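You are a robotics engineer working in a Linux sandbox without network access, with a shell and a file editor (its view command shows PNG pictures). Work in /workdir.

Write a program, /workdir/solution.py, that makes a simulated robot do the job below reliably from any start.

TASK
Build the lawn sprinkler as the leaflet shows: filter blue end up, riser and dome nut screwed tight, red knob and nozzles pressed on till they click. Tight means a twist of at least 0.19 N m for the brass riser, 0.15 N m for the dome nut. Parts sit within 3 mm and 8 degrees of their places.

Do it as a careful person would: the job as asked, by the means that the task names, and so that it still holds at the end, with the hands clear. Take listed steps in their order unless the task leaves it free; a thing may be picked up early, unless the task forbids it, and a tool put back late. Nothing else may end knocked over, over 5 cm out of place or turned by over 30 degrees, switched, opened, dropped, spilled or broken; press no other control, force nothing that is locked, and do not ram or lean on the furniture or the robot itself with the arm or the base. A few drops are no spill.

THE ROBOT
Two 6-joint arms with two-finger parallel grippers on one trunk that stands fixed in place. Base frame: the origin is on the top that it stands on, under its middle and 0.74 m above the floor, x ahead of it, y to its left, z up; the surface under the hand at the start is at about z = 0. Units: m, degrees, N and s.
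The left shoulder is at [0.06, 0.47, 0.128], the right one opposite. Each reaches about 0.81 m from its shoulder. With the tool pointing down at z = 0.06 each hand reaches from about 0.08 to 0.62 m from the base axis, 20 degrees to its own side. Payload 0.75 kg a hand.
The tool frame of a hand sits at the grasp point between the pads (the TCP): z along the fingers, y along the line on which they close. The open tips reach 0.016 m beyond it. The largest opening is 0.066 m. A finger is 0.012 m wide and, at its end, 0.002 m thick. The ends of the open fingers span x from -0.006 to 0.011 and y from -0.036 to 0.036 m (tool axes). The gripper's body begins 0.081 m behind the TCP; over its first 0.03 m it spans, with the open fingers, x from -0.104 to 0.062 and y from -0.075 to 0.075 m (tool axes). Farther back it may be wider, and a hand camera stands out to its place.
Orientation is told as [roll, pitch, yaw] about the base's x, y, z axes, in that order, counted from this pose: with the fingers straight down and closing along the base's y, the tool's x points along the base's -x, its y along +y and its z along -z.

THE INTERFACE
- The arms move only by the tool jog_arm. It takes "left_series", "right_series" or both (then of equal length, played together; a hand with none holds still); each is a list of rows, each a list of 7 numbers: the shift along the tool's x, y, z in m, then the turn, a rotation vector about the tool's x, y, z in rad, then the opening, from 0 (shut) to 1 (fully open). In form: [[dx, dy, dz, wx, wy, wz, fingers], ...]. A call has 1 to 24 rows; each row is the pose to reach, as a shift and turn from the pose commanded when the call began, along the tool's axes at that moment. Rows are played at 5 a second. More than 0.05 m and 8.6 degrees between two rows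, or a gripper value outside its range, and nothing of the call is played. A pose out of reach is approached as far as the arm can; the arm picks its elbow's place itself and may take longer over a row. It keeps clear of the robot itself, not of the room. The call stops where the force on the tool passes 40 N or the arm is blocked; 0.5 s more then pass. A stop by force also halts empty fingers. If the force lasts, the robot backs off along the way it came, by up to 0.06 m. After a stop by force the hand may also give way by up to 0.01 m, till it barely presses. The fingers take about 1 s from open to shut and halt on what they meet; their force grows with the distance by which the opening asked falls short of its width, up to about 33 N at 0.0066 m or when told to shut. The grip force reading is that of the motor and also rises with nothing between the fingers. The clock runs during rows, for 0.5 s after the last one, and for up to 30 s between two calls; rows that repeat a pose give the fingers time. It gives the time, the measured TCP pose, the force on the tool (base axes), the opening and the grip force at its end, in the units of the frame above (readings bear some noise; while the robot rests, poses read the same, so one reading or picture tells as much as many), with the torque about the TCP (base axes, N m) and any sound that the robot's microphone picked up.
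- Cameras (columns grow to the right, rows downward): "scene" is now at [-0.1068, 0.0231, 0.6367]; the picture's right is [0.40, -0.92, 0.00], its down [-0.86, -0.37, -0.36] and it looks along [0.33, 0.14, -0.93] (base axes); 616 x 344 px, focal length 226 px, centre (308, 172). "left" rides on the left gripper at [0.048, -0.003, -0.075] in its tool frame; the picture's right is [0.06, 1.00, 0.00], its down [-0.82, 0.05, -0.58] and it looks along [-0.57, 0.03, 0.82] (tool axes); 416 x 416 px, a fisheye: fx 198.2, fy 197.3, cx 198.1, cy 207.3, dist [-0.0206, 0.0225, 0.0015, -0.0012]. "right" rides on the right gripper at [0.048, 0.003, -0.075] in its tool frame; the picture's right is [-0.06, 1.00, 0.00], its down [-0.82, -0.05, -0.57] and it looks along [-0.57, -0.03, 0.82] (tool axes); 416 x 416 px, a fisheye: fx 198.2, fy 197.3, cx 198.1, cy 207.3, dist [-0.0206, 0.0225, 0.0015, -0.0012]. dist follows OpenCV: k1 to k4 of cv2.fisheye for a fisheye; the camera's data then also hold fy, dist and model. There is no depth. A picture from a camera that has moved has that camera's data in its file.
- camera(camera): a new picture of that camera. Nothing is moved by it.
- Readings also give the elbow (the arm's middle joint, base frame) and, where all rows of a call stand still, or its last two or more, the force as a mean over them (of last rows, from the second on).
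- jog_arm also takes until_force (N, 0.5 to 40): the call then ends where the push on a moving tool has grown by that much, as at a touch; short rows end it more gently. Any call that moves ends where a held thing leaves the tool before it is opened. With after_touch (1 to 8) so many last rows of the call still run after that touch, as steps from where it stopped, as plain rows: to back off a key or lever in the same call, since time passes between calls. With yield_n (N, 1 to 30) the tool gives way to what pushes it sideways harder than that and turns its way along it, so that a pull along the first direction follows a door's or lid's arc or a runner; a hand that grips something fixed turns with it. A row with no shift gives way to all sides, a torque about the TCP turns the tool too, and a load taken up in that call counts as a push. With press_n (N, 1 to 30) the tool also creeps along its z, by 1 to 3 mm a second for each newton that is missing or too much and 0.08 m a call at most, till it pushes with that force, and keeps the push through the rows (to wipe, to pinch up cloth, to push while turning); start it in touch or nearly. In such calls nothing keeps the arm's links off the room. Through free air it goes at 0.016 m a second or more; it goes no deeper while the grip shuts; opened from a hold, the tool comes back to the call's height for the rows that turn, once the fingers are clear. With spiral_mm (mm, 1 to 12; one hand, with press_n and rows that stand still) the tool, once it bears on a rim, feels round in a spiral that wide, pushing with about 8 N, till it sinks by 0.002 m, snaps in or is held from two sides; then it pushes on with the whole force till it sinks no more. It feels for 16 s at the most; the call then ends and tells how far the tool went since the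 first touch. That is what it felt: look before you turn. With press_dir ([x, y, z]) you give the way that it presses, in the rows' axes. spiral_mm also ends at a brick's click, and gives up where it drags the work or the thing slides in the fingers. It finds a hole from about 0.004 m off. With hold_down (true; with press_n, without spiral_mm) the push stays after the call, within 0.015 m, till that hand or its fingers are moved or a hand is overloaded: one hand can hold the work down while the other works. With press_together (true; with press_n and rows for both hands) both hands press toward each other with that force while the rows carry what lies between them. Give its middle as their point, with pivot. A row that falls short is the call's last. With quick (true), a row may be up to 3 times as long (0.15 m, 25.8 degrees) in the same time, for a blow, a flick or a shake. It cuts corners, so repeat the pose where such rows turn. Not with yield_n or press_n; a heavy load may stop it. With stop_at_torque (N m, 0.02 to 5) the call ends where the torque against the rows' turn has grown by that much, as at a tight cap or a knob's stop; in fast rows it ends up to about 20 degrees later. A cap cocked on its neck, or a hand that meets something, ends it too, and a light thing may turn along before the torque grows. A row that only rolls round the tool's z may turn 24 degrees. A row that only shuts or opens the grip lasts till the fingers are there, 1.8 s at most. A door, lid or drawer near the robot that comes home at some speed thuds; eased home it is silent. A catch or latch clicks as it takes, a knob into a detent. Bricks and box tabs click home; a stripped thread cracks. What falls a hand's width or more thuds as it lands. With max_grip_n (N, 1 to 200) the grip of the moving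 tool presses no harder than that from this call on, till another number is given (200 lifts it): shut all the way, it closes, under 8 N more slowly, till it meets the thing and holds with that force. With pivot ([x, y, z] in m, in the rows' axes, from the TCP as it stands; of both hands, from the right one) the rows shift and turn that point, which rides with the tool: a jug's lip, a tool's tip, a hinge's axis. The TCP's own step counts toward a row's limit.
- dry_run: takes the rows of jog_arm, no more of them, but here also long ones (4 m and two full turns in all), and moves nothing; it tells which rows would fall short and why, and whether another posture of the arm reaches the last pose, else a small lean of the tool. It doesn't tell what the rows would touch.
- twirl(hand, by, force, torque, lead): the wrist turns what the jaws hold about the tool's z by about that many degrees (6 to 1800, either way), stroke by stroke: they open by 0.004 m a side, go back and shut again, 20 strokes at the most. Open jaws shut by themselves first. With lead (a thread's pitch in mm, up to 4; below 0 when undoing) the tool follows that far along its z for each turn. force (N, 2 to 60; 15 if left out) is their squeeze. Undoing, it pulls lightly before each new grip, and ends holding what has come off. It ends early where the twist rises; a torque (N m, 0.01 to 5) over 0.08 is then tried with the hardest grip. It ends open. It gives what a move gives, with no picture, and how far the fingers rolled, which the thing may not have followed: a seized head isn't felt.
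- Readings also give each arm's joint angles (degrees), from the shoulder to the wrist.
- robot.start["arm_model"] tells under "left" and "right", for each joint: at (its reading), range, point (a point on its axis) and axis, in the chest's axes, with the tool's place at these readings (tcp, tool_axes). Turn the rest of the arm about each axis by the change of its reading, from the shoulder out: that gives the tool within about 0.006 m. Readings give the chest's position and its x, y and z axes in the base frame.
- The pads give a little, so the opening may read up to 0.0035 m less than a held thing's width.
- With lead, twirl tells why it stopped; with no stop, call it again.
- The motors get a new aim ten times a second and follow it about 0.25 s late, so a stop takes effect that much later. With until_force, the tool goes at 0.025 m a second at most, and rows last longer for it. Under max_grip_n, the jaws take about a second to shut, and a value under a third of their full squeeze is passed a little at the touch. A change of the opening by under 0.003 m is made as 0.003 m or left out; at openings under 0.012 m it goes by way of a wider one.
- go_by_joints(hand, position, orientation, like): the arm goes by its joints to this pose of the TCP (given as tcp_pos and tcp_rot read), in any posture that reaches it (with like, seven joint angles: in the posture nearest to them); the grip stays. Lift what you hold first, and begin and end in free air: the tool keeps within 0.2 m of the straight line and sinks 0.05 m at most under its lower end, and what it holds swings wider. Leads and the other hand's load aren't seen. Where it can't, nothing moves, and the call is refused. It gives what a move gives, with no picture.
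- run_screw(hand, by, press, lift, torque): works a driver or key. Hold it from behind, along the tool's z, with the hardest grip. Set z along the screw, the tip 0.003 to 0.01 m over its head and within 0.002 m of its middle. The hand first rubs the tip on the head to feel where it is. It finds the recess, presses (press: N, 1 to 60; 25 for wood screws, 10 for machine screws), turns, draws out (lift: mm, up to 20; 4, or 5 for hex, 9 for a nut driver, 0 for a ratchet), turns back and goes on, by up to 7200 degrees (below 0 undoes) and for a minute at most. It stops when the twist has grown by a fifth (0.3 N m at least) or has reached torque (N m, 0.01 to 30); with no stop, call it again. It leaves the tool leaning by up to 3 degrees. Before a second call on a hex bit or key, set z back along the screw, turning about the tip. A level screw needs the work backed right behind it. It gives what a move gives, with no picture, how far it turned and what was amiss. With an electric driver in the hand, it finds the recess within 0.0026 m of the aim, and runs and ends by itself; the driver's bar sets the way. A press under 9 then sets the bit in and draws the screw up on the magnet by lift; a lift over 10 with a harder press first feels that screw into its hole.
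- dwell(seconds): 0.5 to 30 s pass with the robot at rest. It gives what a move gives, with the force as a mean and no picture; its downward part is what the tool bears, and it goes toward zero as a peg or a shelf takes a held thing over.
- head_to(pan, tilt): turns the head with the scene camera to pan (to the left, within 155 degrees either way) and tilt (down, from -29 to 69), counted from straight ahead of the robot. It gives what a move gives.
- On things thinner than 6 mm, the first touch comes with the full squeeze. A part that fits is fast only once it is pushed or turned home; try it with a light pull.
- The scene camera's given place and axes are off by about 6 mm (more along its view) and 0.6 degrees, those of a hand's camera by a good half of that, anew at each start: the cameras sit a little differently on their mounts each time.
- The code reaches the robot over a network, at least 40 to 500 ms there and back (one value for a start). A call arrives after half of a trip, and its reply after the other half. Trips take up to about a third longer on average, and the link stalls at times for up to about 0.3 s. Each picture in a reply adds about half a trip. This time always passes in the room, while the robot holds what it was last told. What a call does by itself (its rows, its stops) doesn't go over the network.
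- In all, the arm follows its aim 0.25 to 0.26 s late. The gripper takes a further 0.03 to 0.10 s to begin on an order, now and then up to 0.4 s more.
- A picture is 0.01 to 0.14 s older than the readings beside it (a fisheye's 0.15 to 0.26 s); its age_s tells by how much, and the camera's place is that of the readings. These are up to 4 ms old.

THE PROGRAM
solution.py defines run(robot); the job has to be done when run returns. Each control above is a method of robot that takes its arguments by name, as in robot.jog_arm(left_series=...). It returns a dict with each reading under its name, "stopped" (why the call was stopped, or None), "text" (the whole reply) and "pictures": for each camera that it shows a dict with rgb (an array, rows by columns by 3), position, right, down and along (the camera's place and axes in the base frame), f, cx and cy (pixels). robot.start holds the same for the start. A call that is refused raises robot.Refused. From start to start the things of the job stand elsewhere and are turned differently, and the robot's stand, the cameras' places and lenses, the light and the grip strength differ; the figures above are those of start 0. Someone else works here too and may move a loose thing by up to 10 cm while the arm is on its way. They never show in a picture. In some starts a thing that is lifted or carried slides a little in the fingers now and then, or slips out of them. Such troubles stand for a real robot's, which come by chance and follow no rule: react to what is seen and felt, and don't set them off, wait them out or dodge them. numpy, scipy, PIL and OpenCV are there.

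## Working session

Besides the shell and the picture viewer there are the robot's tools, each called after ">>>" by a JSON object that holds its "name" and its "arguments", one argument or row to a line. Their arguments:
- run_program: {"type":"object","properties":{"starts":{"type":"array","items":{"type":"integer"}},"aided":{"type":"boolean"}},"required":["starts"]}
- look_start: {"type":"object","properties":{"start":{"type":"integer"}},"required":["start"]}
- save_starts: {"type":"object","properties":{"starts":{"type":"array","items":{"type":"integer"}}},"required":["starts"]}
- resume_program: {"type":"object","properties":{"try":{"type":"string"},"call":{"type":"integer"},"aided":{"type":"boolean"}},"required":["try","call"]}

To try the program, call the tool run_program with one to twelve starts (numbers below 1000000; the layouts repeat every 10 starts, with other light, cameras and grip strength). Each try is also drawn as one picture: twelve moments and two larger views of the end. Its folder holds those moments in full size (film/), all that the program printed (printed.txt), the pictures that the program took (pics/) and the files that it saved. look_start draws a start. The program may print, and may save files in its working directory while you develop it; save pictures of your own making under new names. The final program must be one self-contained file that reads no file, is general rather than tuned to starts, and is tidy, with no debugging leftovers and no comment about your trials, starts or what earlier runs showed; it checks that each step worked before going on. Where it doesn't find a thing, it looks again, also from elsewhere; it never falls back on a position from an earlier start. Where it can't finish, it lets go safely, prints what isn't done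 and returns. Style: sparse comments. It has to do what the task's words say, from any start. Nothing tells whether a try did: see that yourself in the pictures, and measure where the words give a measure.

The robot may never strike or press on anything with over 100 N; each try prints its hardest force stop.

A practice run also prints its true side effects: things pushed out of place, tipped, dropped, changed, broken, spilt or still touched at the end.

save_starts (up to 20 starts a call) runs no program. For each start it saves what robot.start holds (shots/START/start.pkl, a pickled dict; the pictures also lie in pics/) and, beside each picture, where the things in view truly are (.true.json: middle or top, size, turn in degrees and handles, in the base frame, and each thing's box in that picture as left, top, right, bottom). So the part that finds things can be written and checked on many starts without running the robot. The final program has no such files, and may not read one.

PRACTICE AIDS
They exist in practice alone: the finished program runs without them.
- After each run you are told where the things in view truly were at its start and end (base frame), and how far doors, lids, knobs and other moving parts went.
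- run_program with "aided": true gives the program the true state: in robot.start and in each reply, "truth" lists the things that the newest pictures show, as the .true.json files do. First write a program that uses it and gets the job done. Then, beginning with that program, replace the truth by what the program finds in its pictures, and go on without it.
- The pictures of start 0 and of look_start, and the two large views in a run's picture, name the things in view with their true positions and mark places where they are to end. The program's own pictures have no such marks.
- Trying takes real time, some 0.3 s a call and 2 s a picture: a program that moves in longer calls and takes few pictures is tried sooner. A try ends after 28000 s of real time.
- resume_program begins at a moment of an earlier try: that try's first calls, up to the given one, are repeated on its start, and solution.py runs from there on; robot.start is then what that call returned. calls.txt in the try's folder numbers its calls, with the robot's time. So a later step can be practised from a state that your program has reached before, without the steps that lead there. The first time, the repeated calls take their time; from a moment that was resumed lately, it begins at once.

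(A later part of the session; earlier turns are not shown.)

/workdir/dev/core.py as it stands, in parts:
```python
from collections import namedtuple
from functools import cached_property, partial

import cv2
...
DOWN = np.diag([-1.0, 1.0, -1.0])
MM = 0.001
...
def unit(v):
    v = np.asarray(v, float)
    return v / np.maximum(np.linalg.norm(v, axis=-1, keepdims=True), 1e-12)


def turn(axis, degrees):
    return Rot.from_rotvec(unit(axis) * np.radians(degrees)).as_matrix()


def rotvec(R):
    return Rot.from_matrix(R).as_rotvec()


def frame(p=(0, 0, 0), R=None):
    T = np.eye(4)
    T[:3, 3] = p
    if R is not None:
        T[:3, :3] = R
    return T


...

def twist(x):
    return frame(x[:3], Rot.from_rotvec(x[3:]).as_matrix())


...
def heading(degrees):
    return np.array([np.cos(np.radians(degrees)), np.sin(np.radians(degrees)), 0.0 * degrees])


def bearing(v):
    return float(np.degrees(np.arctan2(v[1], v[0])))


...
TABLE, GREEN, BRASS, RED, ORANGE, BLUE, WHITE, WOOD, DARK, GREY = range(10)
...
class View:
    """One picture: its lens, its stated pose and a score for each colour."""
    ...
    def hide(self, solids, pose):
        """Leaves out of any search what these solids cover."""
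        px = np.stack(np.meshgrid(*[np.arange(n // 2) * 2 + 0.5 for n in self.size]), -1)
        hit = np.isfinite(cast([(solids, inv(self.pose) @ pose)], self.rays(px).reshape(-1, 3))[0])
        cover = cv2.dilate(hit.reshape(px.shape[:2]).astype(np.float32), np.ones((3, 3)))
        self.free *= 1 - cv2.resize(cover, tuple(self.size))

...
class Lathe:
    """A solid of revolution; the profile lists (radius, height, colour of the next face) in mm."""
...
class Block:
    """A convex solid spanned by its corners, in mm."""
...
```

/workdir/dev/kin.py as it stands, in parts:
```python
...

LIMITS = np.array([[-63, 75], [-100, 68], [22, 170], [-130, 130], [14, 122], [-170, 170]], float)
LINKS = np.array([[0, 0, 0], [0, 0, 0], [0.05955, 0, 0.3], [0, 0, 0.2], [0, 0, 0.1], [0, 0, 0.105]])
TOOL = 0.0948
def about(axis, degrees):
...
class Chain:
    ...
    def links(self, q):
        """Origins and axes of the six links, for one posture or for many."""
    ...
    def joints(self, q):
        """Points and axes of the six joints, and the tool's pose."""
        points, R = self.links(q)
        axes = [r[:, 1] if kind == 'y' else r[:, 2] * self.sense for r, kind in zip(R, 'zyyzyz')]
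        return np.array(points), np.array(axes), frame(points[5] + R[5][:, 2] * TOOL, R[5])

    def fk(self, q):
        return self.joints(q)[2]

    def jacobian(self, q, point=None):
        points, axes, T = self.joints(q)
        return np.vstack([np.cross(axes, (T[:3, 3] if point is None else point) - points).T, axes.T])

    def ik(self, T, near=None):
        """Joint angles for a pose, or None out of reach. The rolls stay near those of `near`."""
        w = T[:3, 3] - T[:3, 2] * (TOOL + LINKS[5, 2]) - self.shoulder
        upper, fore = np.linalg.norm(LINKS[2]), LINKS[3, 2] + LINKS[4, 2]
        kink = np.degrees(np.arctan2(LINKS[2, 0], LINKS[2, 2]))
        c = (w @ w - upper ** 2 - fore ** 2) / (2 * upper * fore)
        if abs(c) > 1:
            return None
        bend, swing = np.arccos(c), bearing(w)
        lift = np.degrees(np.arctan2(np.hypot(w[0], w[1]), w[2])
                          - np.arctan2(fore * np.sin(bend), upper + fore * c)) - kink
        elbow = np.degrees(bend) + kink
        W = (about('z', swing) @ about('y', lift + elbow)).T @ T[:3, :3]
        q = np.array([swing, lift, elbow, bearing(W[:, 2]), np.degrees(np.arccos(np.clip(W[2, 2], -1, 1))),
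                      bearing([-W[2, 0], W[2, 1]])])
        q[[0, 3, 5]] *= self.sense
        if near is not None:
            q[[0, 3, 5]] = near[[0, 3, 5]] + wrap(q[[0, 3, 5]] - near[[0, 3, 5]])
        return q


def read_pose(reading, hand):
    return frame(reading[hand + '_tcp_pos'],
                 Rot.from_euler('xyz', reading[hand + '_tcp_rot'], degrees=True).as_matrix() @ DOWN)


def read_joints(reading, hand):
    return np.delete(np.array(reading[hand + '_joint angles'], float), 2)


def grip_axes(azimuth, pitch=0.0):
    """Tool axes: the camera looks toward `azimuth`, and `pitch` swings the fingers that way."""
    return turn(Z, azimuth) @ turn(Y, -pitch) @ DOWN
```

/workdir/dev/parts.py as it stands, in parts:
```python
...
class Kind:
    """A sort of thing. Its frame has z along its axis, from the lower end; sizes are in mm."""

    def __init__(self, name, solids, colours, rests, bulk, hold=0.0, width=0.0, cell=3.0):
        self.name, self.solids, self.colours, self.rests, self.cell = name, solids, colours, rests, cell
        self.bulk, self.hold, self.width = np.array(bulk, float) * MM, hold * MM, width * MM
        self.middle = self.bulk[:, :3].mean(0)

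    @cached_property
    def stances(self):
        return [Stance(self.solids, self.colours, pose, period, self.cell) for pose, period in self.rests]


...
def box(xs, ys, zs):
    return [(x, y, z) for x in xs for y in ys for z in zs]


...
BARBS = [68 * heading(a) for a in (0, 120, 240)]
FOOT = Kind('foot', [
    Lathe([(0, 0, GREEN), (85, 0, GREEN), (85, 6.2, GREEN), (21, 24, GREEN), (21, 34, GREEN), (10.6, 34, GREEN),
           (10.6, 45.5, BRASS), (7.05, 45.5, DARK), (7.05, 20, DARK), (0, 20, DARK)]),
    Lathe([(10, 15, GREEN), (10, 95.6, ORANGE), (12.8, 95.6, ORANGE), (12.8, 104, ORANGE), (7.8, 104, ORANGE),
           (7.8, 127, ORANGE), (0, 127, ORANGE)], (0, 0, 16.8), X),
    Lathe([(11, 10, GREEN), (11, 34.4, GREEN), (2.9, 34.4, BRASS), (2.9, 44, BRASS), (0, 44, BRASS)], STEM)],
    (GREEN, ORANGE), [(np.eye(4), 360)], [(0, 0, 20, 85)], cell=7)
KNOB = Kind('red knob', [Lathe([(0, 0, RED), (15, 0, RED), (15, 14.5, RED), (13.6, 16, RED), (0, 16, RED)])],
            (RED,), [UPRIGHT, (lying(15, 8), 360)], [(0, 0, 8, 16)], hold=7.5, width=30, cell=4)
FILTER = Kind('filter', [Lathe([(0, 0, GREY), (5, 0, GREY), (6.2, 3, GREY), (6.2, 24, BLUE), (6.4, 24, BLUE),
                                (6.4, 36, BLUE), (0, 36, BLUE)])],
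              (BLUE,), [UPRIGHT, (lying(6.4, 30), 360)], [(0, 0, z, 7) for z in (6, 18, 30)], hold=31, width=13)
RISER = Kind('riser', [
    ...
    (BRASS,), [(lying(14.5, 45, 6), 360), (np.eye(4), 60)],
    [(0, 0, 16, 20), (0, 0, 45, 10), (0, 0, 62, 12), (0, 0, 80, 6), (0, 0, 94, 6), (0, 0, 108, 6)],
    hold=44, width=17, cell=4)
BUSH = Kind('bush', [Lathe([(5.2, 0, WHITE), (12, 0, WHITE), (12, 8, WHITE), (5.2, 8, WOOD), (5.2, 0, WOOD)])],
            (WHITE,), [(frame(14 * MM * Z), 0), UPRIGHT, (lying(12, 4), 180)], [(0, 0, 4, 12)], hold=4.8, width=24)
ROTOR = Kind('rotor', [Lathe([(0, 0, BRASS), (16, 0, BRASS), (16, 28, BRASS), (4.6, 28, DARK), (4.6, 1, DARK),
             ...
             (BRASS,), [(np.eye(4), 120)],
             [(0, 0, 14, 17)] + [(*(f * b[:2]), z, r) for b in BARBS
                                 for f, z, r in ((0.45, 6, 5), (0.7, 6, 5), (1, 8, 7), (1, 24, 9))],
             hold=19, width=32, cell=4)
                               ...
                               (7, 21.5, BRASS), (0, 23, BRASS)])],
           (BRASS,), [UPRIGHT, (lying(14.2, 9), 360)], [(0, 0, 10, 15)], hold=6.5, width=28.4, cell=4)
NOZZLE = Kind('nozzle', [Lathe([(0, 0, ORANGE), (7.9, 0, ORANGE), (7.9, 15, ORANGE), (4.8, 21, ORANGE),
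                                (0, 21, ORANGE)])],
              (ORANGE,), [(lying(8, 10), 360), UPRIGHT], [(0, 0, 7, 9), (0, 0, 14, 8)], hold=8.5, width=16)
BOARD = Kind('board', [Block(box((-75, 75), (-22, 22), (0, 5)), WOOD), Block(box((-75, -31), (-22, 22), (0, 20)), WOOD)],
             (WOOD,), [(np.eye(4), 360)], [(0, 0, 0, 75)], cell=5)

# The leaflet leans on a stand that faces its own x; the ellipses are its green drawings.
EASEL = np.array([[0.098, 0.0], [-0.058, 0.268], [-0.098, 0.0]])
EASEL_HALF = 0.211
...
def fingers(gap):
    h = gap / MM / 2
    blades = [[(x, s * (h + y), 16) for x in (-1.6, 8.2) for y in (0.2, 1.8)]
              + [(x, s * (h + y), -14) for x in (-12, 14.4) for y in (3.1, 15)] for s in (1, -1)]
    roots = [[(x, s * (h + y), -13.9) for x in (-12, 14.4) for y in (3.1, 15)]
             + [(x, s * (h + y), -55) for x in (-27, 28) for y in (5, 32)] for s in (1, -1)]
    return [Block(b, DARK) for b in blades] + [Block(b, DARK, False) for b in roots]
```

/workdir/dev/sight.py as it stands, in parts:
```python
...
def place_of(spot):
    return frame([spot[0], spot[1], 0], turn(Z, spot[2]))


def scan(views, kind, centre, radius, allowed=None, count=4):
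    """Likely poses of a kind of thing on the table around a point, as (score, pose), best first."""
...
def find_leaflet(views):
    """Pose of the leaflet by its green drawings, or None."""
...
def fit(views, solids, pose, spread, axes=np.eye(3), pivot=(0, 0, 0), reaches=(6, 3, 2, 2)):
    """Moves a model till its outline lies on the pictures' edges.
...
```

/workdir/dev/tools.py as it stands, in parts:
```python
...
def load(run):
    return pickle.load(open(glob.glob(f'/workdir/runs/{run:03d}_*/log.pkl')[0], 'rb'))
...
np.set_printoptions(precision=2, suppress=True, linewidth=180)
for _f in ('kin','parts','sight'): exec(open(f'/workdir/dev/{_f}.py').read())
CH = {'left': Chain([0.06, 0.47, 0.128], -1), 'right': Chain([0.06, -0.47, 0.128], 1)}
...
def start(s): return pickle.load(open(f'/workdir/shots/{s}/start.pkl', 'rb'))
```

View /tmp/a.png

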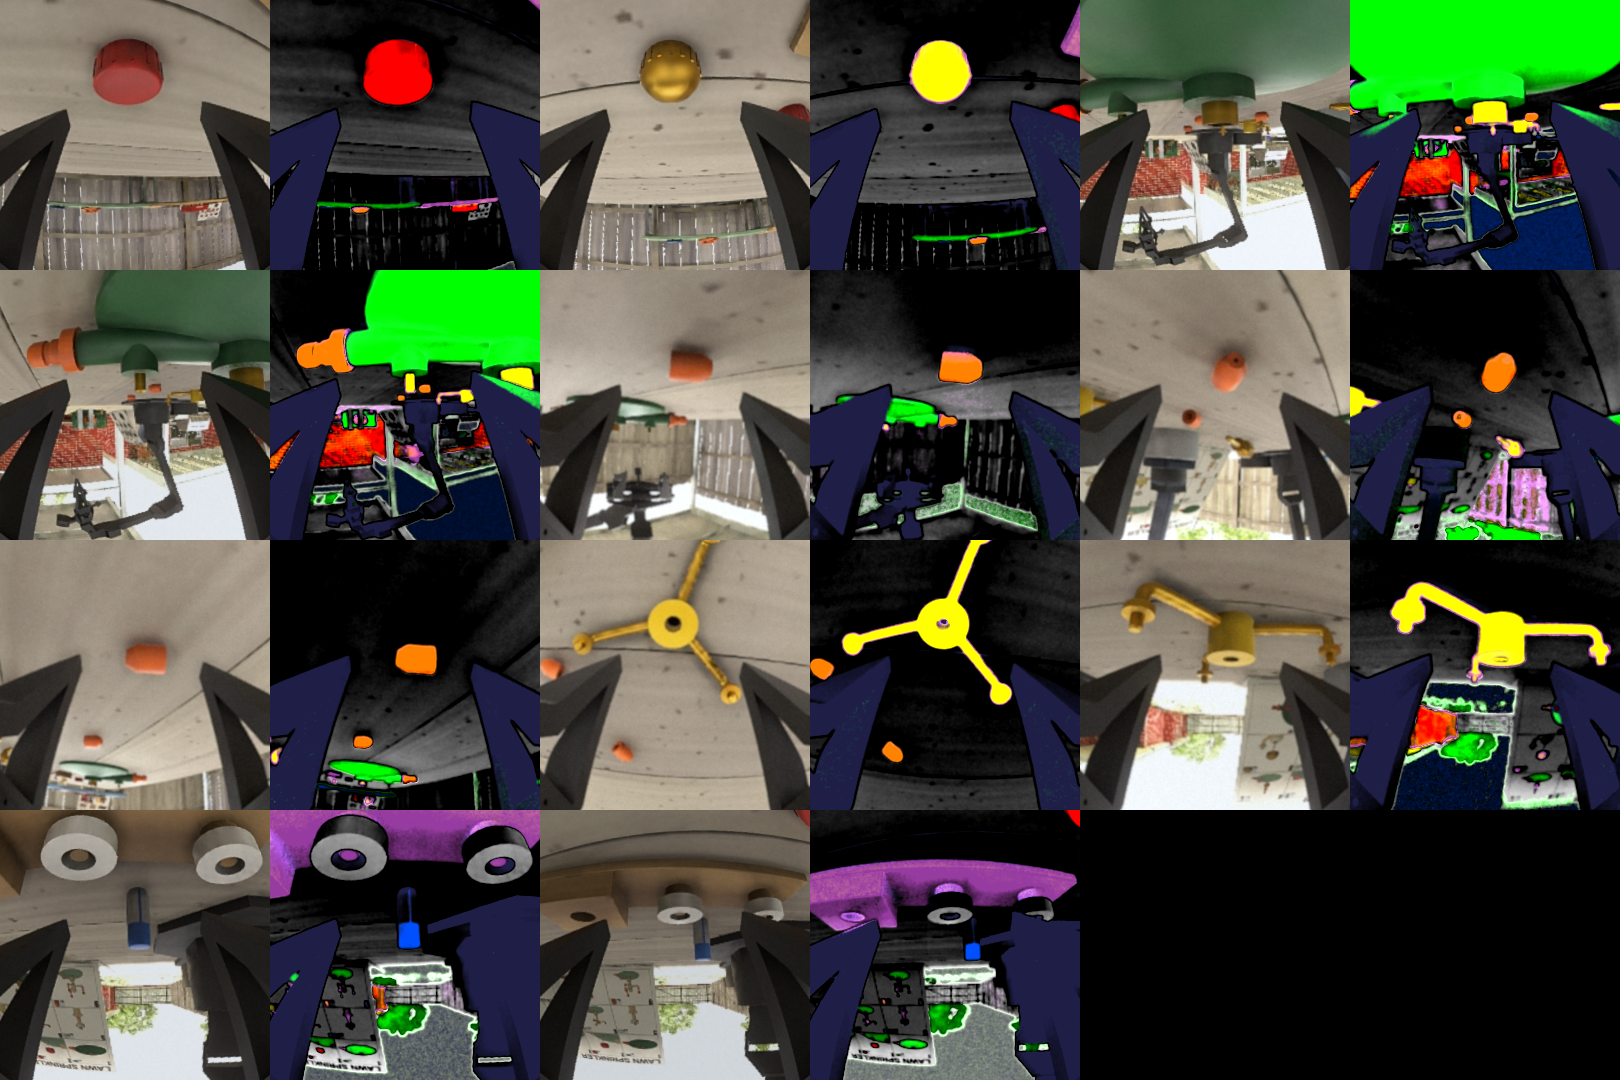

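```bash
cd /workdir; python3 - <<'E'
s=open('dev/kin.py').read()
a=s.index("    def ik(self, T, near=None):"); b=s.index("def read_pose")
s=s[:a]+'''    def ik(self, T):
        """Joint angles for one pose or for many; not a number where it is out of reach."""
        w = T[..., :3, 3] - T[..., :3, 2] * (TOOL + LINKS[5, 2]) - self.shoulder
        upper, fore = np.linalg.norm(LINKS[2]), LINKS[3, 2] + LINKS[4, 2]
        kink = np.arctan2(LINKS[2, 0], LINKS[2, 2])
        c = ((w * w).sum(-1) - upper ** 2 - fore ** 2) / (2 * upper * fore)
        bend, swing = np.arccos(np.clip(c, -1, 1)), np.arctan2(w[..., 1], w[..., 0])
        lift = (np.arctan2(np.hypot(w[..., 0], w[..., 1]), w[..., 2])
                - np.arctan2(fore * np.sin(bend), upper + fore * c) - kink)
        forearm = about('z', np.degrees(swing)) @ about('y', np.degrees(lift + bend + kink))
        W = np.swapaxes(forearm, -1, -2) @ T[..., :3, :3]
        q = np.stack([swing * self.sense, lift, bend + kink, np.arctan2(W[..., 1, 2], W[..., 0, 2]) * self.sense,
                      np.arccos(np.clip(W[..., 2, 2], -1, 1)),
                      np.arctan2(W[..., 2, 1], -W[..., 2, 0]) * self.sense], -1)
        return np.where(np.abs(c)[..., None] < 1, np.degrees(q), np.nan)


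def leeway(q):
    """Degrees left to the nearest joint limit."""
    return np.nan_to_num(np.minimum(q - LIMITS[:, 0], LIMITS[:, 1] - q).min(-1), nan=-99)


'''+s[b:]
s=s.replace('''    def fk(self, q):
        return self.joints(q)[2]
''','''    def fk(self, q):
        points, R = self.links(q)
        return frame(points[5] + R[5][..., 2] * TOOL, R[5])
''')
s=s.replace("[[-63, 75], [-100, 68], [22, 170], [-130, 130], [14, 122], [-170, 170]]","[[-62, 74], [-98, 66], [24, 168], [-124, 124], [16, 119], [-166, 166]]")
s=s.replace('''    return turn(Z, azimuth) @ turn(Y, -pitch) @ DOWN''','''    return about('z', azimuth) @ about('y', -pitch) @ DOWN''')
open('dev/kin.py','w').write(s)
s=open('dev/core.py').read()
a=s.index("def frame("); b=s.index("def twist(")
s=s[:a]+'''def frame(p=(0, 0, 0), R=np.eye(3)):
    T = np.zeros(np.broadcast_shapes(np.shape(p)[:-1], np.shape(R)[:-2]) + (4, 4))
    T[..., :3, :3], T[..., :3, 3], T[..., 3, 3] = R, p, 1
    return T


def inv(T):
    R = np.swapaxes(T[..., :3, :3], -1, -2)
    return frame(-(R @ T[..., :3, 3:])[..., 0], R)


def apply(T, P):
    return np.asarray(P) @ T[:3, :3].T + T[:3, 3]


def shifted(T, d):
    return frame(T[..., :3, 3] + d, T[..., :3, :3])


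def difference(A, B):
    """Shift and rotation vector that lead from pose B to pose A."""
    return np.concatenate([A[..., :3, 3] - B[..., :3, 3],
                           rotvec(A[..., :3, :3] @ np.swapaxes(B[..., :3, :3], -1, -2))], -1)


'''+s[b:]
open('dev/core.py','w').write(s)
E
python3 - <<'E'
import sys; sys.path.insert(0,'/workdir/dev')
from tools import *
st=start(17)
print(json.dumps(st['arm_model']['left'],default=lambda x:x.tolist())[:1500])
print({k:v for k,v in st['pictures']['left'].items() if k!='rgb'})
for s in range(10,20):
    tr=json.load(open(f'/workdir/shots/{s}/pics/000_scene.true.json'))['things']
    for f in ('left','right'):
        tr+=json.load(open(f'/workdir/shots/{s}/pics/000_{f}.true.json'))['things']
    st=start(s)
    print(s,[(x['centre'],x['yaw']) for x in tr if x['name']=='leaflet'][:1],st['left_tcp_pos'],st['right_tcp_pos'],st['head pan, tilt'], st['left_joint angles'][:2], st['right_joint angles'][:2])
# check lag model on run 7
L=load(7); import itertools
for i,e in enumerate(L[:0]): pass
E
```

```text
{"at": [53.51, 24.41, 0.0, 58.73, 0.01, 98.19, 53.1], "range": [[-175.0, 175.0], [-104.0, 70.0], [0.0, 0.0], [2.0, 178.0], [-175.0, 175.0], [-105.0, 126.0], [-175.0, 175.0]], "point": [[0.06, 0.47, -0.048], [0.06, 0.47, 0.0], [0.06, 0.47, 0.0], [0.166, 0.3267, 0.2486], [0.2841, 0.1671, 0.2725], [0.3431, 0.0873, 0.2844], [0.3417, 0.0892, 0.1797]], "axis": [[0.0, 0.0, -1.0], [0.8039, 0.5947, 0.0], [0.0, 0.0, 0.0], [0.8039, 0.5947, 0.0], [-0.5905, 0.7982, -0.1195], [0.8039, 0.5947, -0.0001], [0.0139, -0.0186, 0.9997]], "slides": [false, false, false, false, false, false, false], "tcp": [0.3404, 0.091, 0.0848], "tool_axes": [[-0.9999, 0.0063, 0.0133], [0.0065, 0.9998, 0.0186], [-0.0131, 0.0186, -0.9997]]}
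{'position': array([0.29, 0.09, 0.29]), 'right': array([-0.05,  1.  ,  0.02]), 'down': array([0.83, 0.03, 0.56]), 'along': array([ 0.56,  0.05, -0.83]), 'f': 198.2, 'cx': 198.1, 'cy': 207.3, 'fy': 197.3, 'dist': array([-0.02,  0.02,  0.  , -0.  ]), 'model': 'fisheye', 'age_s': 0.197}
10 [] [0.288, 0.2065, 0.2743] [0.3458, -0.0606, 0.2118] [5.8, 68.8] [49.1, -0.7] [55.1, 32.3]
11 [([0.227, 0.3, 0.133], 58.0)] [0.2924, 0.2004, 0.3048] [0.3951, -0.4711, 0.202] [20.5, 58.0] [49.3, 2.2] [-0.2, -3.7]
12 [([0.176, -0.263, 0.133], 144.0)] [0.335, 0.1108, 0.2129] [0.3241, -0.7199, 0.23] [-10.5, 63.0] [52.6, 19.8] [-43.4, 1.8]
13 [([0.26, -0.37, 0.133], 131.0)] [0.3601, 0.212, 0.2141] [0.3418, -0.0931, 0.2126] [7.9, 59.0] [40.7, 7.8] [53.2, 24.2]
14 [] [0.2767, 0.7622, 0.25] [0.3398, -0.0888, 0.2119] [1.9, 58.1] [-53.3, 2.1] [53.7, 24.5]
15 [([0.183, -0.297, 0.133], 150.0)] [0.3341, 0.2513, 0.2567] [0.3823, -0.638, 0.2428] [-4.3, 57.9] [38.6, -0.7] [-27.5, 1.9]
16 [([0.525, 0.07, 0.133], -151.0)] [0.3402, 0.3809, 0.3188] [0.3943, -0.4698, 0.202] [7.8, 65.2] [17.6, -9.4] [0.1, -3.7]
17 [] [0.3405, 0.091, 0.2129] [0.3608, -0.2092, 0.2143] [-16.3, 68.8] [53.5, 24.4] [40.9, 8.2]
18 [] [0.3323, 0.4536, 0.2412] [0.3947, -0.4699, 0.2023] [-0.4, 66.2] [3.5, -15.7] [0.1, -3.7]
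19 [([0.142, 0.254, 0.133], 38.0)] [0.3369, 0.2474, 0.2137] [0.2869, -0.007, 0.2109] [12.1, 61.1] [38.9, 0.1] [63.9, 38.0]
```

```bash
cd /workdir; cat > dev/arm.py <<'E'


# ---------------------------------------------------------------- moving an arm

JAW = 0.066
STIFFNESS = np.array([1.25, 4.4, 4.0, 0.5, 1.7, 0.18])  # N m for each degree that a joint trails


class Trouble(Exception):
    """Something went wrong that a new attempt may mend."""


class Link:
    """The robot, its latest readings and the clicks heard so far."""

    def __init__(self, robot):
        self.robot, self.reading, self.clicks = robot, robot.start, 0

    def call(self, name, **arguments):
        try:
            self.reading = getattr(self.robot, name)(**arguments)
        except self.robot.Refused as refusal:
            raise Trouble(f'{name} was refused: {refusal}') from None
        self.clicks += 'click' in self.reading['text']
        return self.reading

    def picture(self, camera):
        return View(self.robot.camera(camera=camera)['pictures'][camera])


class Arm:
    """Postures and poses are the true ones, but for `read`, `goal` and `aim`, which are the motors'."""

    def __init__(self, link, hand):
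        side = 1 if hand == 'left' else -1
        self.link, self.hand = link, hand
        self.stated = Chain([0.06, 0.47 * side, 0.128], -side)
        self.chain, self.offset = self.stated, np.zeros(6)
        self.mount = inv(self.stated.fk(self.read)) @ View(link.reading['pictures'][hand]).pose
        self.way, self.bias = np.zeros(6), np.zeros((2, 6))
        self.opening, self.load, self.grasp = 1.0, None, None
        self.goal = self.aim = None

    @property
    def read(self):
        """The joint readings, sharpened by those of the tool's pose."""
        q = read_joints(self.link.reading, self.hand)
        weight = np.repeat([15.0, 1.0], 3)
        J = self.stated.jacobian(q) * weight[:, None]
        miss = difference(read_pose(self.link.reading, self.hand), self.stated.fk(q)) * weight
        return q + np.degrees(np.linalg.solve(J.T @ J + np.eye(6), J.T @ miss))

    @property
    def q(self):
        return self.read + self.offset

    @property
    def pose(self):
        return self.chain.fk(self.q)

    @property
    def gap(self):
        return self.link.reading[self.hand + '_finger_gap']

    def lead(self, q):
        """How far the aim must lie beyond a posture, against weight and friction."""
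        points, axes, T = self.stated.joints(q)
        elbow, wrist, tip = ((np.cross(p - points, -Z) * axes).sum(1) for p in (points[2], points[4], T[:3, 3]))
        sag = [0, -1.1 * elbow[1] - 1.3 * wrist[1] - 0.7 * tip[1], 0.05 - 1.9 * wrist[2] - 0.3 * tip[2],
               -2.7 * tip[3], -1.8 * tip[4], 0]
        drag = [0.22, 0.15 + 1.15 * abs(wrist[1]), 0.18 + 0.9 * abs(wrist[2]), 0.18, 0.08 + 1.1 * abs(tip[4]), 0.37]
        return sag + self.way * drag + (self.bias[0] * (1 - self.way) + self.bias[1] * (1 + self.way)) / 2

    def sync(self):
        """Makes the commanded pose known, at the start and after a stop."""
        self.way[:] = 0
        self.goal = self.read
        self.aim = self.goal + self.lead(self.goal)
        T = self.stated.fk(self.aim)
        self.link.call('go_by_joints', hand=self.hand, position=T[:3, 3].tolist(),
                       orientation=Rot.from_matrix(T[:3, :3] @ DOWN).as_euler('xyz', degrees=True).tolist(),
                       like=np.insert(self.aim, 2, 0).tolist())

    def rows(self, aims):
        D = inv(self.stated.fk(self.aim)) @ self.stated.fk(aims)
        rows = np.column_stack([D[:, :3, 3], rotvec(D[:, :3, :3]), np.full(len(D), self.opening)])
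        return {self.hand + '_series': rows.tolist()}

    def play(self, aims, **options):
        for k in range(0, len(aims), 24):
            part = np.array(aims[k:k + 24])
            reply = self.link.call('jog_arm', **self.rows(part), **options)
            self.aim = part[-1]
            if reply['stopped'] or 'as far as the arm can' in reply['text']:
                self.sync()
                raise Trouble(f'the {self.hand} arm was held up: {reply["stopped"] or "out of reach"}')

    def drive(self, postures, push=None, learn=False, rest=2):
        """Goes through postures, a row each; `push` is a force to exert at the end."""
        aims, last = [], self.read
        for self.goal in np.array(postures) - self.offset:
            self.way = np.clip(self.way + (self.goal - last) / 0.04, -1, 1)
            aims.append(self.goal + self.lead(self.goal))
            last = self.goal
        if push is not None:
            aims[-1] = aims[-1] + self.chain.jacobian(postures[-1])[:3].T @ push / STIFFNESS
        self.play(aims + aims[-1:] * rest)
        if learn:
            miss = np.clip(self.goal - self.read, -0.3, 0.3) * (np.abs(self.way) > 0.9)
            self.bias = np.clip(self.bias + miss * (0.65 + 0.25 * self.way * [[-1], [1]]), -0.7, 0.7)

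    def follow(self, path, pace=0.04, learn=False):
        """Follows a densely sampled path, by at most `pace` a row, easing in and out."""
        T = self.chain.fk(path)
        d = difference(T[1:], T[:-1])
        effort = np.maximum.reduce([np.linalg.norm(d[:, :3], axis=1) / pace, np.linalg.norm(d[:, 3:], axis=1) / 0.12,
                                    np.abs(np.diff(path, axis=0)).max(1) / 10])
        run = np.r_[0, np.cumsum(effort + 1e-9)]
        steps = np.cumsum(np.r_[0.6, np.ones(int(run[-1])), 0.4]) if run[-1] > 0.6 else np.ones(1)
        self.drive(np.column_stack([np.interp(steps / steps[-1] * run[-1], run, v) for v in path.T]), learn=learn)

    def line(self, start, end, count=12):
        d = difference(end, start) * np.linspace(0, 1, count)[:, None]
        return self.chain.ik(frame(start[:3, 3] + d[:, :3], Rot.from_rotvec(d[:, 3:]).as_matrix() @ start[:3, :3]))

    def glide(self, pose, pace=0.012, learn=True):
        path = self.line(self.pose, pose)
        if leeway(path).min() < -2.5:
            raise Trouble(f'the {self.hand} arm cannot reach')
        self.follow(path, pace, learn)

    def settle(self, pose, tolerance=0.3 * MM):
        """Goes straight to a pose and corrects till the readings agree."""
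        self.glide(pose)
        for _ in range(6):
            miss = difference(pose, self.pose)
            if np.linalg.norm(miss[:3]) < tolerance and np.linalg.norm(miss[3:]) < 0.008:
                break
            self.glide(pose if np.linalg.norm(miss[3:]) > 0.005 else frame(pose[:3, 3], self.pose[:3, :3]))

    def advance(self, pose, way, force, step=1.5 * MM):
        """Feels along `way` to a pose, pushing with up to `force`. Returns the distance still left."""
        def left():
            return (pose[:3, 3] - self.pose[:3, 3]) @ way

        push, clicks = 0.0, self.link.clicks
        while left() > 0.3 * MM and self.link.clicks == clicks:
            before = left()
            stride = min(before, step if push < 3 else 0.7 * MM)
            q = self.chain.ik(shifted(pose, (stride - before) * way))
            if leeway(q) < -2.5:
                raise Trouble(f'the {self.hand} arm cannot reach')
            self.drive([q], push * way, rest=1)
            if before - left() < 0.3 * stride:
                if push >= force:
                    break
                push = min(force, push + max(2.0, force / 6))
        return left()

    def grip(self, gap, **options):
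        self.opening = float(np.clip(gap / JAW, 0, 1))
        self.play([self.aim] * 2, **options)

    def look(self):
        """A picture from the hand, with the camera where it truly is."""
        view = self.link.picture(self.hand)
        view.pose = self.pose @ self.mount
        view.clutter = [(fingers(self.gap), inv(self.mount))]
        view.hide(fingers(self.gap), self.pose)
        return view
E
cat > dev/room.py <<'E'


# ---------------------------------------------------------------- keeping clear

# Balls (x, y, z, radius) that fill a finger, the hand, the upper arm and the forearm.
FINGER = np.array([(-0.5, 1.5, 12.5, 3), (5.5, 1.5, 12.5, 3), (-2.5, 4, 4, 4), (7, 4, 4, 4), (-6, 8, -8, 6),
                   (8, 8, -8, 6), (-10, 13, -25, 11), (11, 13, -25, 11), (-15, 17, -48, 17), (15, 17, -48, 17),
                   (-12, 14, -70, 16), (12, 14, -70, 16)]) * MM
HAND = np.array([(x, y, -95, 20) for x in (-14, 14) for y in (-58, -29, 0, 29, 58)]
                + [(48, 0, -81, 18), (-50, 0, -112, 25), (-82, 0, -108, 30), (0, 0, -128, 39), (0, 0, -165, 36),
                   (0, 0, -200, 39)]) * MM
UPPER = np.array([(0, 0, 80, 30), (0, 0, 130, 24), (0, 0, 170, 24), (0, 0, 210, 24), (5, 0, 250, 28),
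                  (20, 0, 295, 38), (60, 0, 300, 38)]) * MM
FORE = np.array([(0, 0, z, r + 3) for z, r in ((45, 32), (90, 22), (130, 22), (170, 26), (210, 30), (255, 32))]) * MM
# Upright cylinders (x, y, radius, top): the mast's foot and the arms' bases.
BASES = np.array([(0, 0, 0.055, 0.05)] + [(x, y, r, top) for y in (-0.47, 0.47) for x, r, top in (
    (0.06, 0.113, 0.085), (0.06, 0.06, 0.17), (-0.06, 0.09, 0.055))])


class Thing:
    def __init__(self, kind, pose):
        self.kind, self.pose, self.loose = kind, pose, True

    @property
    def middle(self):
        return apply(self.pose, self.kind.middle)

    @property
    def upright(self):
        return self.pose[2, 2] > 0.9

    def posts(self):
        """Upright cylinders that cover it."""
        bulk, c = self.kind.bulk, abs(self.pose[2, 2])
        p, s = apply(self.pose, bulk[:, :3]), np.sqrt(max(0.0, 1 - c * c))
        return np.column_stack([p[:, :2], np.hypot(bulk[:, 3], bulk[:, 4] * s), p[:, 2] + bulk[:, 4] * c + bulk[:, 3] * s])


def body(arm, Q, gap, loaded=True):
    """Centres of the arm's balls for each posture, and their radii; the upper arm's come last."""
    jaw = FINGER + [0, gap / 2, 0, 0]
    hand = [jaw, jaw * [1, -1, 1, 1], HAND]
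    if loaded and arm.load:
        bulk = arm.load.kind.bulk
        hand.append(np.column_stack([apply(arm.grasp, bulk[:, :3]), np.hypot(bulk[:, 3], bulk[:, 4])]))
    points, R = arm.chain.links(np.atleast_2d(Q))
    groups = [(np.vstack(hand) + [0, 0, TOOL, 0], 5), (FORE, 2), (UPPER, 1)]
    return (np.concatenate([points[j][:, None] + b[:, :3] @ np.swapaxes(R[j], 1, 2) for b, j in groups], 1),
            np.concatenate([b[:, 3] for b, _ in groups]))


def corner(a, b):
    return np.hypot(np.maximum(a, 0), np.maximum(b, 0)) + np.minimum(np.maximum(a, b), 0)


def from_posts(P, posts):
    across = np.hypot(P[..., :1] - posts[:, 0], P[..., 1:2] - posts[:, 1]) - posts[:, 2]
    return corner(across, P[..., 2:] - posts[:, 3]).min(-1)


def from_balls(P, centres, radii):
    return (np.linalg.norm(P[..., None, :] - centres, axis=-1) - radii).min(-1)


class Room:
    def __init__(self, arms):
        self.arms, self.things, self.leaflet = arms, [], None
        self.random = np.random.default_rng(0)

    def distance(self, P, without=()):
        """From points to the nearest thing on the table, the leaflet or the robot's stand."""
        posts = [t.posts() for t in self.things if t not in without and all(t is not a.load for a in self.arms)]
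        d = np.minimum(from_posts(P, np.vstack(posts + [BASES])),
                       np.hypot(P[..., 0] + 0.28 * P[..., 2], P[..., 1]) - 0.03)
        return np.minimum(d, self.from_leaflet(P))

    def from_leaflet(self, P):
        if self.leaflet is None:
            return np.ones(P.shape[:-1])
        p = apply(inv(self.leaflet), P)
        faces = [(p[..., ::2] - a) @ unit([b[1] - a[1], a[0] - b[0]]) for a, b in zip(EASEL, EASEL[1:])]
        return corner(np.maximum.reduce(faces + [p[..., 2] - EASEL[1, 1]]), np.abs(p[..., 1]) - EASEL_HALF) - 0.006

    def clearance(self, arm, Q, gap=None, loaded=True, without=()):
        """The least room that is left around the arm in each posture."""
        P, r = body(arm, Q, arm.opening * JAW if gap is None else gap, loaded)
        n = len(UPPER)
        d = np.hstack([np.minimum(self.distance(P[:, :-n], without), P[:, :-n, 2]), self.from_leaflet(P[:, -n:])])
        other = self.arms[arm is self.arms[0]]
        centres, radii = body(other, other.q, JAW)
        d = np.minimum(d, from_balls(P, centres[0], radii + 0.02))
        hand = slice(0, -n - len(FORE))
        d[:, hand] = np.minimum(d[:, hand], from_balls(P[:, hand], P[:, None, -n:], r[-n:] + 0.005))
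        return (d - r).min(1)

    def route(self, arm, goal, margin=0.025):
        """A clear path to a posture, as low and as short as may be."""
        start = arm.q
        ends = self.clearance(arm, [start, goal], JAW)

        def raised(q, t):
            return q + t * np.r_[0, min(q[1], -15) - q[1], 65 - q[2], 0, 0, 0]

        def tried(corners, margin):
            path = np.vstack([np.linspace(a, b, int(np.abs(b - a).max() / 2.5) + 2)
                              for a, b in zip(corners, corners[1:])])
            tips = arm.chain.fk(path)[:, :3, 3]
            needed = np.minimum.reduce([np.full(len(path), margin)] + [
                room - 0.003 + 0.15 * np.linalg.norm(tips - tip, axis=1) for room, tip in zip(ends, tips[[0, -1]])])
            for part in (slice(2, None, 5), slice(None)):
                if len(path[part]) and (self.clearance(arm, path[part], JAW) < needed[part]).any():
                    return None
            return path

        plans = [[start, goal]] + [[start, raised(start, t), raised(goal, t), goal] for t in (0.08, 0.16, 0.3, 0.5, 0.75, 1)]
        for k in range(400):
            noise = self.random.normal(size=(2, 6)) * [1, 1, 1, 2, 2, 3] * (2 + k / 15)
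            plans.append([start] + [np.clip(raised(q, self.random.uniform()) + e, *LIMITS.T)
                                    for q, e in zip((start, goal), noise)] + [goal])
        for corners in plans:
            path = tried(corners, margin)
            if path is not None:
                return path
        raise Trouble(f'no clear way for the {arm.hand} arm')

    def go(self, arm, goal, margin=0.025):
        arm.follow(self.route(arm, goal, margin))

    def park(self, arm):
        """Lifts an arm out of the other's way and out of the scene camera's view."""
        postures = np.array([[waist, -25, 75, 0, 100, 0] for waist in (-25, -45, 0)], float)
        goal = postures[np.argmax(np.minimum(self.clearance(arm, postures), 0.05))]
        if np.abs(arm.q - goal).max() > 8:
            self.go(arm, goal)
E
cat > dev/gauge.py <<'E'


# ---------------------------------------------------------------- calibration

class Gauge:
    """Learns an arm's joint offsets, its camera's mount and its base's place from pictures of the foot."""

    PRIOR = np.r_[1, 1, 1, 3.5, 2, 2, [0.006] * 3, [0.007] * 3, 0.004, 0.004, 0.001, 0.1, 0.1, 30]
    FLOOR = np.diag(np.repeat([0.2 * MM, 0.0015], 3) ** 2)

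    def __init__(self, arm, foot):
        self.arm, self.foot, self.nominal = arm, foot, arm.mount
        self.x, self.covariance = np.zeros(18), np.diag(self.PRIOR ** 2)
        self.origin, self.feet, self.tips = foot.pose, [], []

    def model(self, x):
        return (Chain(self.arm.stated.shoulder + x[12:15], self.arm.stated.sense), self.nominal @ twist(x[6:12]),
                self.origin @ place_of(x[15:]))

    def predict(self, x, readings):
        chain, mount, foot = self.model(x)
        return inv(chain.fk(readings + x[:6]) @ mount) @ foot

    def sighting(self, view, found):
        covariance = np.linalg.inv(found.information + np.eye(6)) + self.FLOOR
        return inv(view.pose) @ found.pose, np.linalg.cholesky(np.linalg.inv(covariance)).T

    def add(self, view):
        """Takes in one picture. Tells whether it showed the foot."""
        arm, axes = self.arm, view.pose[:3, :3]
        bare = copy(view)
        bare.clutter = []
        found = fit([bare], fingers(arm.gap), arm.pose, (6, 6, 6, 1, 1, 1), axes,
                    reaches=(5, 3, 2) if self.tips else (24, 14, 8, 4, 2, 2))
        if found.quality > 0.5:
            self.tips.append(self.sighting(view, found))
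        found = sight_foot(view, self.foot.pose, axes)
        if found:
            if len(self.feet) > 2 and np.linalg.norm(found.pose[:2, 3] - self.foot.pose[:2, 3]) > 0.02:
                self.feet = []
            self.feet.append((arm.read, *self.sighting(view, found)))
        self.solve()
        return bool(found)

    def solve(self):
        def residuals(u):
            x, out = u * self.PRIOR, [u]
            if self.feet:
                readings, seen, weight = map(np.array, zip(*self.feet))
                out.append((weight @ difference(self.predict(x, readings), seen)[..., None]).ravel())
            if self.tips:
                seen, weight = map(np.array, zip(*self.tips))
                out.append((weight @ difference(inv(self.model(x)[1]), seen)[..., None]).ravel())
            return np.concatenate(out)

        solution = least_squares(residuals, self.x / self.PRIOR, loss='soft_l1', f_scale=2.0)
        self.x, self.misfit = solution.x * self.PRIOR, np.sqrt(np.mean(solution.fun ** 2))
        self.covariance = np.linalg.inv(solution.jac.T @ solution.jac) * np.outer(self.PRIOR, self.PRIOR)
        self.arm.chain, self.arm.mount, self.foot.pose = self.model(self.x)
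        self.arm.offset = self.x[:6]

    def next_view(self, room):
        """The clear posture whose picture will tell the most."""
        arm, n, rng = self.arm, 3000, room.random
        R = (Rot.from_rotvec(heading(rng.uniform(0, 360, n)).T * rng.uniform(0, 1.0, (n, 1))).as_matrix()
             @ about('z', rng.uniform(0, 360, n)) @ DOWN)
        ahead = unit(rng.normal([-0.1, 0, 1], [0.12, 0.15, 0], (n, 3))) * rng.uniform(0.16, 0.34, (n, 1))
        Q = arm.chain.ik(frame(self.foot.middle - (R @ (arm.mount[:3, 3] + ahead)[..., None])[..., 0], R))
        Q = Q[(leeway(Q) > 4) & (np.abs(Q[:, 3]) < 80)][:300]
        if len(Q):
            Q = Q[(room.clearance(arm, Q, JAW) > (0.03 if len(self.feet) > 1 else 0.06))
                  & (body(arm, Q, JAW)[0][..., 2].min(1) > (0.075 if len(self.feet) > 1 else 0.11))]
        if not len(Q):
            raise Trouble(f'the {arm.hand} hand has no view of the foot')
        readings, steps = Q - arm.offset, self.PRIOR * 1e-4
        seen = self.predict(self.x, readings)
        J = np.stack([difference(self.predict(self.x + d, readings), seen) for d in np.diag(steps)], -1) / steps
        J /= (np.linalg.norm(seen[:, :3, 3], axis=1)[:, None] * np.repeat([0.002, 0.015], 3))[..., None]
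        gain = np.linalg.slogdet(np.eye(6) + J @ self.covariance @ np.swapaxes(J, 1, 2))[1]
        return Q[np.argmax(gain - np.abs(Q - arm.q).max(1) / 300)]

    def agree(self, other):
        """Turns and shifts this arm's world so that the foot stands where the other arm saw it."""
        change = other @ inv(self.foot.pose)
        if np.linalg.norm(other[:2, 3] - self.foot.pose[:2, 3]) < 0.025 and abs(bearing(change[:3, 0])) < 4:
            self.arm.chain = Chain(apply(change, self.arm.chain.shoulder), self.arm.chain.sense)
            self.arm.offset = self.arm.offset + np.eye(6)[0] * bearing(change[:3, 0]) * self.arm.chain.sense
            self.foot.pose = other


def sight_foot(view, near, axes):
    """The foot's free pose in one picture, from a rough guess."""
    for _, pose in scan([view], FOOT, near[:3, 3], 0.14, count=2):
        found = fit([view], FOOT.solids, pose, (25, 25, 25, 6, 6, 8), axes, reaches=(12, 8, 5, 3, 2, 2))
        if found.quality > 0.55 and found.count > 60:
            return found
    return None
E
python3 - <<'E'
s=open('/workdir/dev/core.py').read()
s=s.replace("from collections import namedtuple\n","from collections import namedtuple\nfrom copy import copy\n")
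open('/workdir/dev/core.py','w').write(s)
s=open('/workdir/dev/parts.py').read()
s=s.replace("""        self.middle = self.bulk[:, :3].mean(0)
""","""        self.middle = Z * ((self.bulk[:, 2] + self.bulk[:, 4]).max() / 2)
""")
s=s.replace('''"""A sort of thing. Its frame has z along its axis, from the lower end; sizes are in mm."""''','''"""A sort of thing. Its frame has z along its axis, from the lower end; sizes are in mm.

    `bulk` lists cylinders (x, y, z, radius, half height) that fill it; it is gripped `hold` up its axis."""''')
s=s.replace("[(0, 0, 20, 85)], cell=7","\n    [(0, 0, 4, 85, 4), (0, 0, 8, 76, 6), (0, 0, 10, 55, 10), (0, 0, 17, 34, 8), (0, 0, 30, 21, 4), (0, 0, 40, 11, 6),\n     (62, 0, 28, 11, 6.5), (62, 0, 39, 3, 5)] + [(x, 0, 17, 13, 13) for x in (40, 80, 98, 116)], cell=7").replace("[(np.eye(4), 360)], \n","[(np.eye(4), 360)],\n")
s=s.replace("[(0, 0, 8, 16)]","[(0, 0, 8, 15, 8)]")
s=s.replace("[(0, 0, z, 7) for z in (6, 18, 30)]","[(0, 0, z, 6.4, 4.5) for z in (4.5, 13.5, 22.5, 31.5)]")
s=s.replace("[(0, 0, 16, 20), (0, 0, 45, 10), (0, 0, 62, 12), (0, 0, 80, 6), (0, 0, 94, 6), (0, 0, 108, 6)]","[(0, 0, 8, 17, 8), (0, 0, 24, 17, 8), (0, 0, 39, 8.5, 7), (0, 0, 53, 8.5, 7), (0, 0, 62, 12, 2)]\n    + [(0, 0, z, 4.2, 5) for z in (69, 79, 89, 99, 108)]")
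s=s.replace("[(0, 0, 4, 12)]","[(0, 0, 4, 12, 4)]")
s=s.replace("""[(0, 0, 14, 17)] + [(*(f * b[:2]), z, r) for b in BARBS
                                 for f, z, r in ((0.45, 6, 5), (0.7, 6, 5), (1, 8, 7), (1, 24, 9))],""","""[(0, 0, 14, 16, 14)] + [(*(f * b[:2]), z, r, h) for b in BARBS for f, z, r, h in (
                 (0.35, 6, 6, 3.5), (0.55, 6, 6, 3.5), (0.75, 6, 6, 3.5), (1, 13, 8, 11), (1, 28, 3, 4))],""")
s=s.replace("[(0, 0, 10, 15)]","[(0, 0, 7, 14.2, 7), (0, 0, 18, 11, 5)]")
s=s.replace("[(0, 0, 7, 9), (0, 0, 14, 8)]","[(0, 0, 5, 8, 5), (0, 0, 15.5, 8, 5.5)]")
a=s.index("BOARD = Kind"); b=s.index("# The leaflet leans")
s=s[:a]+'''POSTS = [np.array([x, 0, 14]) for x in (2, 51.5)]
BOARD = Kind('board', [Block(box((-75, 75), (-22, 22), (0, 6)), WOOD), Block(box((-75, -31), (-22, 22), (0, 20)), WOOD)]
             + [Lathe([(0, 0, WHITE), (12, 0, WHITE), (12, 8, WHITE), (0, 8, WHITE)], p) for p in POSTS],
             (WOOD, WHITE), [(np.eye(4), 360)],
             [(x, y, 3, 13, 3) for x in range(-20, 70, 21) for y in (-11, 11)]
             + [(x, y, 10, 13, 10) for x in (-64, -42) for y in (-11, 11)] + [(p[0], 0, 10, 9, 7) for p in POSTS], cell=4)

'''+s[b:]
open('/workdir/dev/parts.py','w').write(s)
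s=open('/workdir/dev/tools.py').read()
s=s.replace("('kin','parts','sight')","('kin','parts','sight','arm','room','gauge')")
open('/workdir/dev/tools.py','w').write(s)
E
cat > dev/e8.py <<'E'
def main(robot):
    link = Link(robot)
    arms = [Arm(link, h) for h in ('left', 'right')]
    room = Room(arms)
    views = [View(robot.start['pictures']['scene'])]
    for pan in (-60, 60):
        link.call('head_to', pan=pan, tilt=68)
        views.append(link.picture('scene'))
    c = sorted([f for v in views for f in scan([v], FOOT, np.array([0.3, 0]), 0.45, count=2)], key=lambda f: -f[0])
    foot = Thing(FOOT, c[0][1]); room.things.append(foot)
    for v in views: v.hide(FOOT.solids, foot.pose)
    L = find_leaflet(views)
    print('foot', c[0][0], foot.pose[:2, 3], 'leaflet', L and (L[0], L[1][:2, 3]))
    if L and L[0] > 0.25: room.leaflet = L[1]
    for a in arms: a.sync()
    for a in arms:
        a.glide(shifted(a.pose, Z * (0.34 - a.pose[2, 3])), 0.03)
        room.park(a)
    for pan, tilt in ((0, 68), (-100, 62), (100, 62), (155, 68)):
        link.call('head_to', pan=pan, tilt=tilt)
        robot.note(tag='scene')
        link.picture('scene')
    first = None
    for a in sorted(arms, key=lambda a: np.linalg.norm(a.chain.shoulder - foot.middle)):
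        g = Gauge(a, foot)
        for waist in (10, 65):
            room.go(a, np.array([waist, -8, 72, 0, 80, 160.]))
            robot.note(tag='high', hand=a.hand, read=a.read)
            t = time.time(); ok = g.add(a.look()); print(a.hand, 'high', ok, g.x[:6], g.x[6:9] / MM, round(g.misfit, 2), len(g.tips), round(time.time() - t, 1))
        for k in range(8):
            q = g.next_view(room)
            a.opening = (1, 0.6)[k % 2]
            room.go(a, q)
            robot.note(tag='low', hand=a.hand, read=a.read)
            ok = g.add(a.look()); print(a.hand, q.round(0), ok, g.x[:6], g.x[6:9] / MM, round(g.misfit, 2), len(g.tips))
        print(g.x[9:12] * 57.3, g.x[12:15] / MM, foot.pose[:2, 3], bearing(foot.pose[:3, 0]))
        if first is None: first = foot.pose
        else: g.agree(first)
        robot.note(tag='cal', hand=a.hand, offset=a.offset, mount=a.mount, shoulder=a.chain.shoulder, foot=foot.pose)
        a.opening = 1
        for k in range(4):
            T = shifted(a.pose, np.array([(0, 0, 0.01), (0.004, 0.002, 0), (0, 0, -0.005), (0, -0.003, -0.001)][k])); n = len(robot.log)
            try: a.settle(T)
            except Trouble as e: print(e)
            d = difference(T, a.pose); print('settle', len(robot.log) - n, d[:3] / MM, np.degrees(d[3:]))
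        print(a.bias)
        room.park(a)
E
cat > dev/log0.py <<'E'
import pickle, time
class Log:
    def __init__(s, robot):
        s._r = robot; s.start = robot.start; s.Refused = robot.Refused; s.log = [('start', {}, robot.start)]
    def __getattr__(s, n):
        f = getattr(s._r, n)
        def g(**kw):
            r = f(**kw); s.log.append((n, kw, r)); return r
        return g
    def note(s, **kw): s.log.append(('note', kw, {}))
    def save(s): pickle.dump(s.log, open('log.pkl', 'wb'))
def run(robot):
    np.set_printoptions(precision=2, suppress=True, linewidth=180)
    robot = Log(robot)
    try: main(robot)
    finally: robot.save()
E
cd dev; cat core.py kin.py parts.py sight.py arm.py room.py gauge.py e8.py log0.py > ../solution.py; cd ..; python3 -c "import solution"
```

```text
(no output)
```

>>> {"name": "run_program", "arguments": {
  "starts": [10],
  "aided": true
}}

```text
start 10: the program crashed; ended at 14 s after 8 calls; force stops 0; side effects: none; picture: runs/011_start10/film.png
truly, at the start (base frame, m): sprinkler foot middle [0.157, 0.073, 0.023], turned -90.0 degrees; water filter middle [0.09, -0.241, 0.018], turned -89.0 degrees; nylon bush middle [0.354, -0.164, 0.018], turned 108.0 degrees; nylon bush middle [0.339, -0.117, 0.018], turned 108.0 degrees; sprinkler rotor middle [0.313, 0.336, 0.016], turned -76.0 degrees; brass riser middle [0.03, -0.11, 0.013], turned -17.0 degrees; spray nozzle middle [0.278, 0.195, 0.008], turned -6.0 degrees; spray nozzle middle [0.196, 0.524, 0.008], turned 153.0 degrees; spray nozzle middle [0.201, 0.211, 0.008], turned 16.0 degrees; dome nut middle [0.346, 0.085, 0.012], turned -105.0 degrees; flow knob middle [0.216, -0.259, 0.008], turned -132.0 degrees; parts board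 middle [0.338, -0.115, 0.01], turned 108.0 degrees
truly, at the end (base frame, m): sprinkler foot middle [0.157, 0.073, 0.023], turned -90.0 degrees; water filter middle [0.09, -0.241, 0.018], turned -89.0 degrees; nylon bush middle [0.354, -0.164, 0.018], turned 108.0 degrees; nylon bush middle [0.339, -0.117, 0.018], turned 108.0 degrees; sprinkler rotor middle [0.313, 0.336, 0.016], turned -76.0 degrees; brass riser middle [0.03, -0.11, 0.013], turned -17.0 degrees; spray nozzle middle [0.278, 0.195, 0.008], turned -6.0 degrees; spray nozzle middle [0.196, 0.524, 0.008], turned 153.0 degrees; spray nozzle middle [0.201, 0.211, 0.008], turned 16.0 degrees; dome nut middle [0.346, 0.085, 0.012], turned -105.0 degrees; flow knob middle [0.216, -0.259, 0.008], turned -132.0 degrees; parts board middle [0.338, -0.115, 0.01], turned 108.0 degrees
foot 0.8988806870474049 [0.16 0.1 ] leaflet (np.float64(0.563549838062281), array([-0.17, -0.07]))
Traceback (most recent call last):
  File "solution.py", line 1159, in run
    try: main(robot)
         ~~~~^^^^^^^
  File "solution.py", line 1114, in main
    a.glide(shifted(a.pose, Z * (0.34 - a.pose[2, 3])), 0.03)
    ~~~~~~~^^^^^^^^^^^^^^^^^^^^^^^^^^^^^^^^^^^^^^^^^^^^^^^^^^
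  File "solution.py", line 825, in glide
    raise Trouble(f'the {self.hand} arm cannot reach')
<run_path>.Trouble: the right arm cannot reach
```

```bash
cd /workdir/dev; python3 - <<'E'
s=open('e8.py').read()
s=s.replace("a.glide(shifted(a.pose, Z * (0.34 - a.pose[2, 3])), 0.03)","room.go(a, np.array([a.q[0], -10, 68, 0, 105, a.q[5]]))")
open('e8.py','w').write(s)
E
cat > mk.sh <<'E'
#!/bin/bash
cd /workdir/dev; cat core.py kin.py parts.py sight.py arm.py room.py gauge.py "$@" log0.py > ../solution.py; cd ..; python3 -c "import solution"; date
E
chmod +x mk.sh; ./mk.sh e8.py
```

```text
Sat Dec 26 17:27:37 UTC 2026
```

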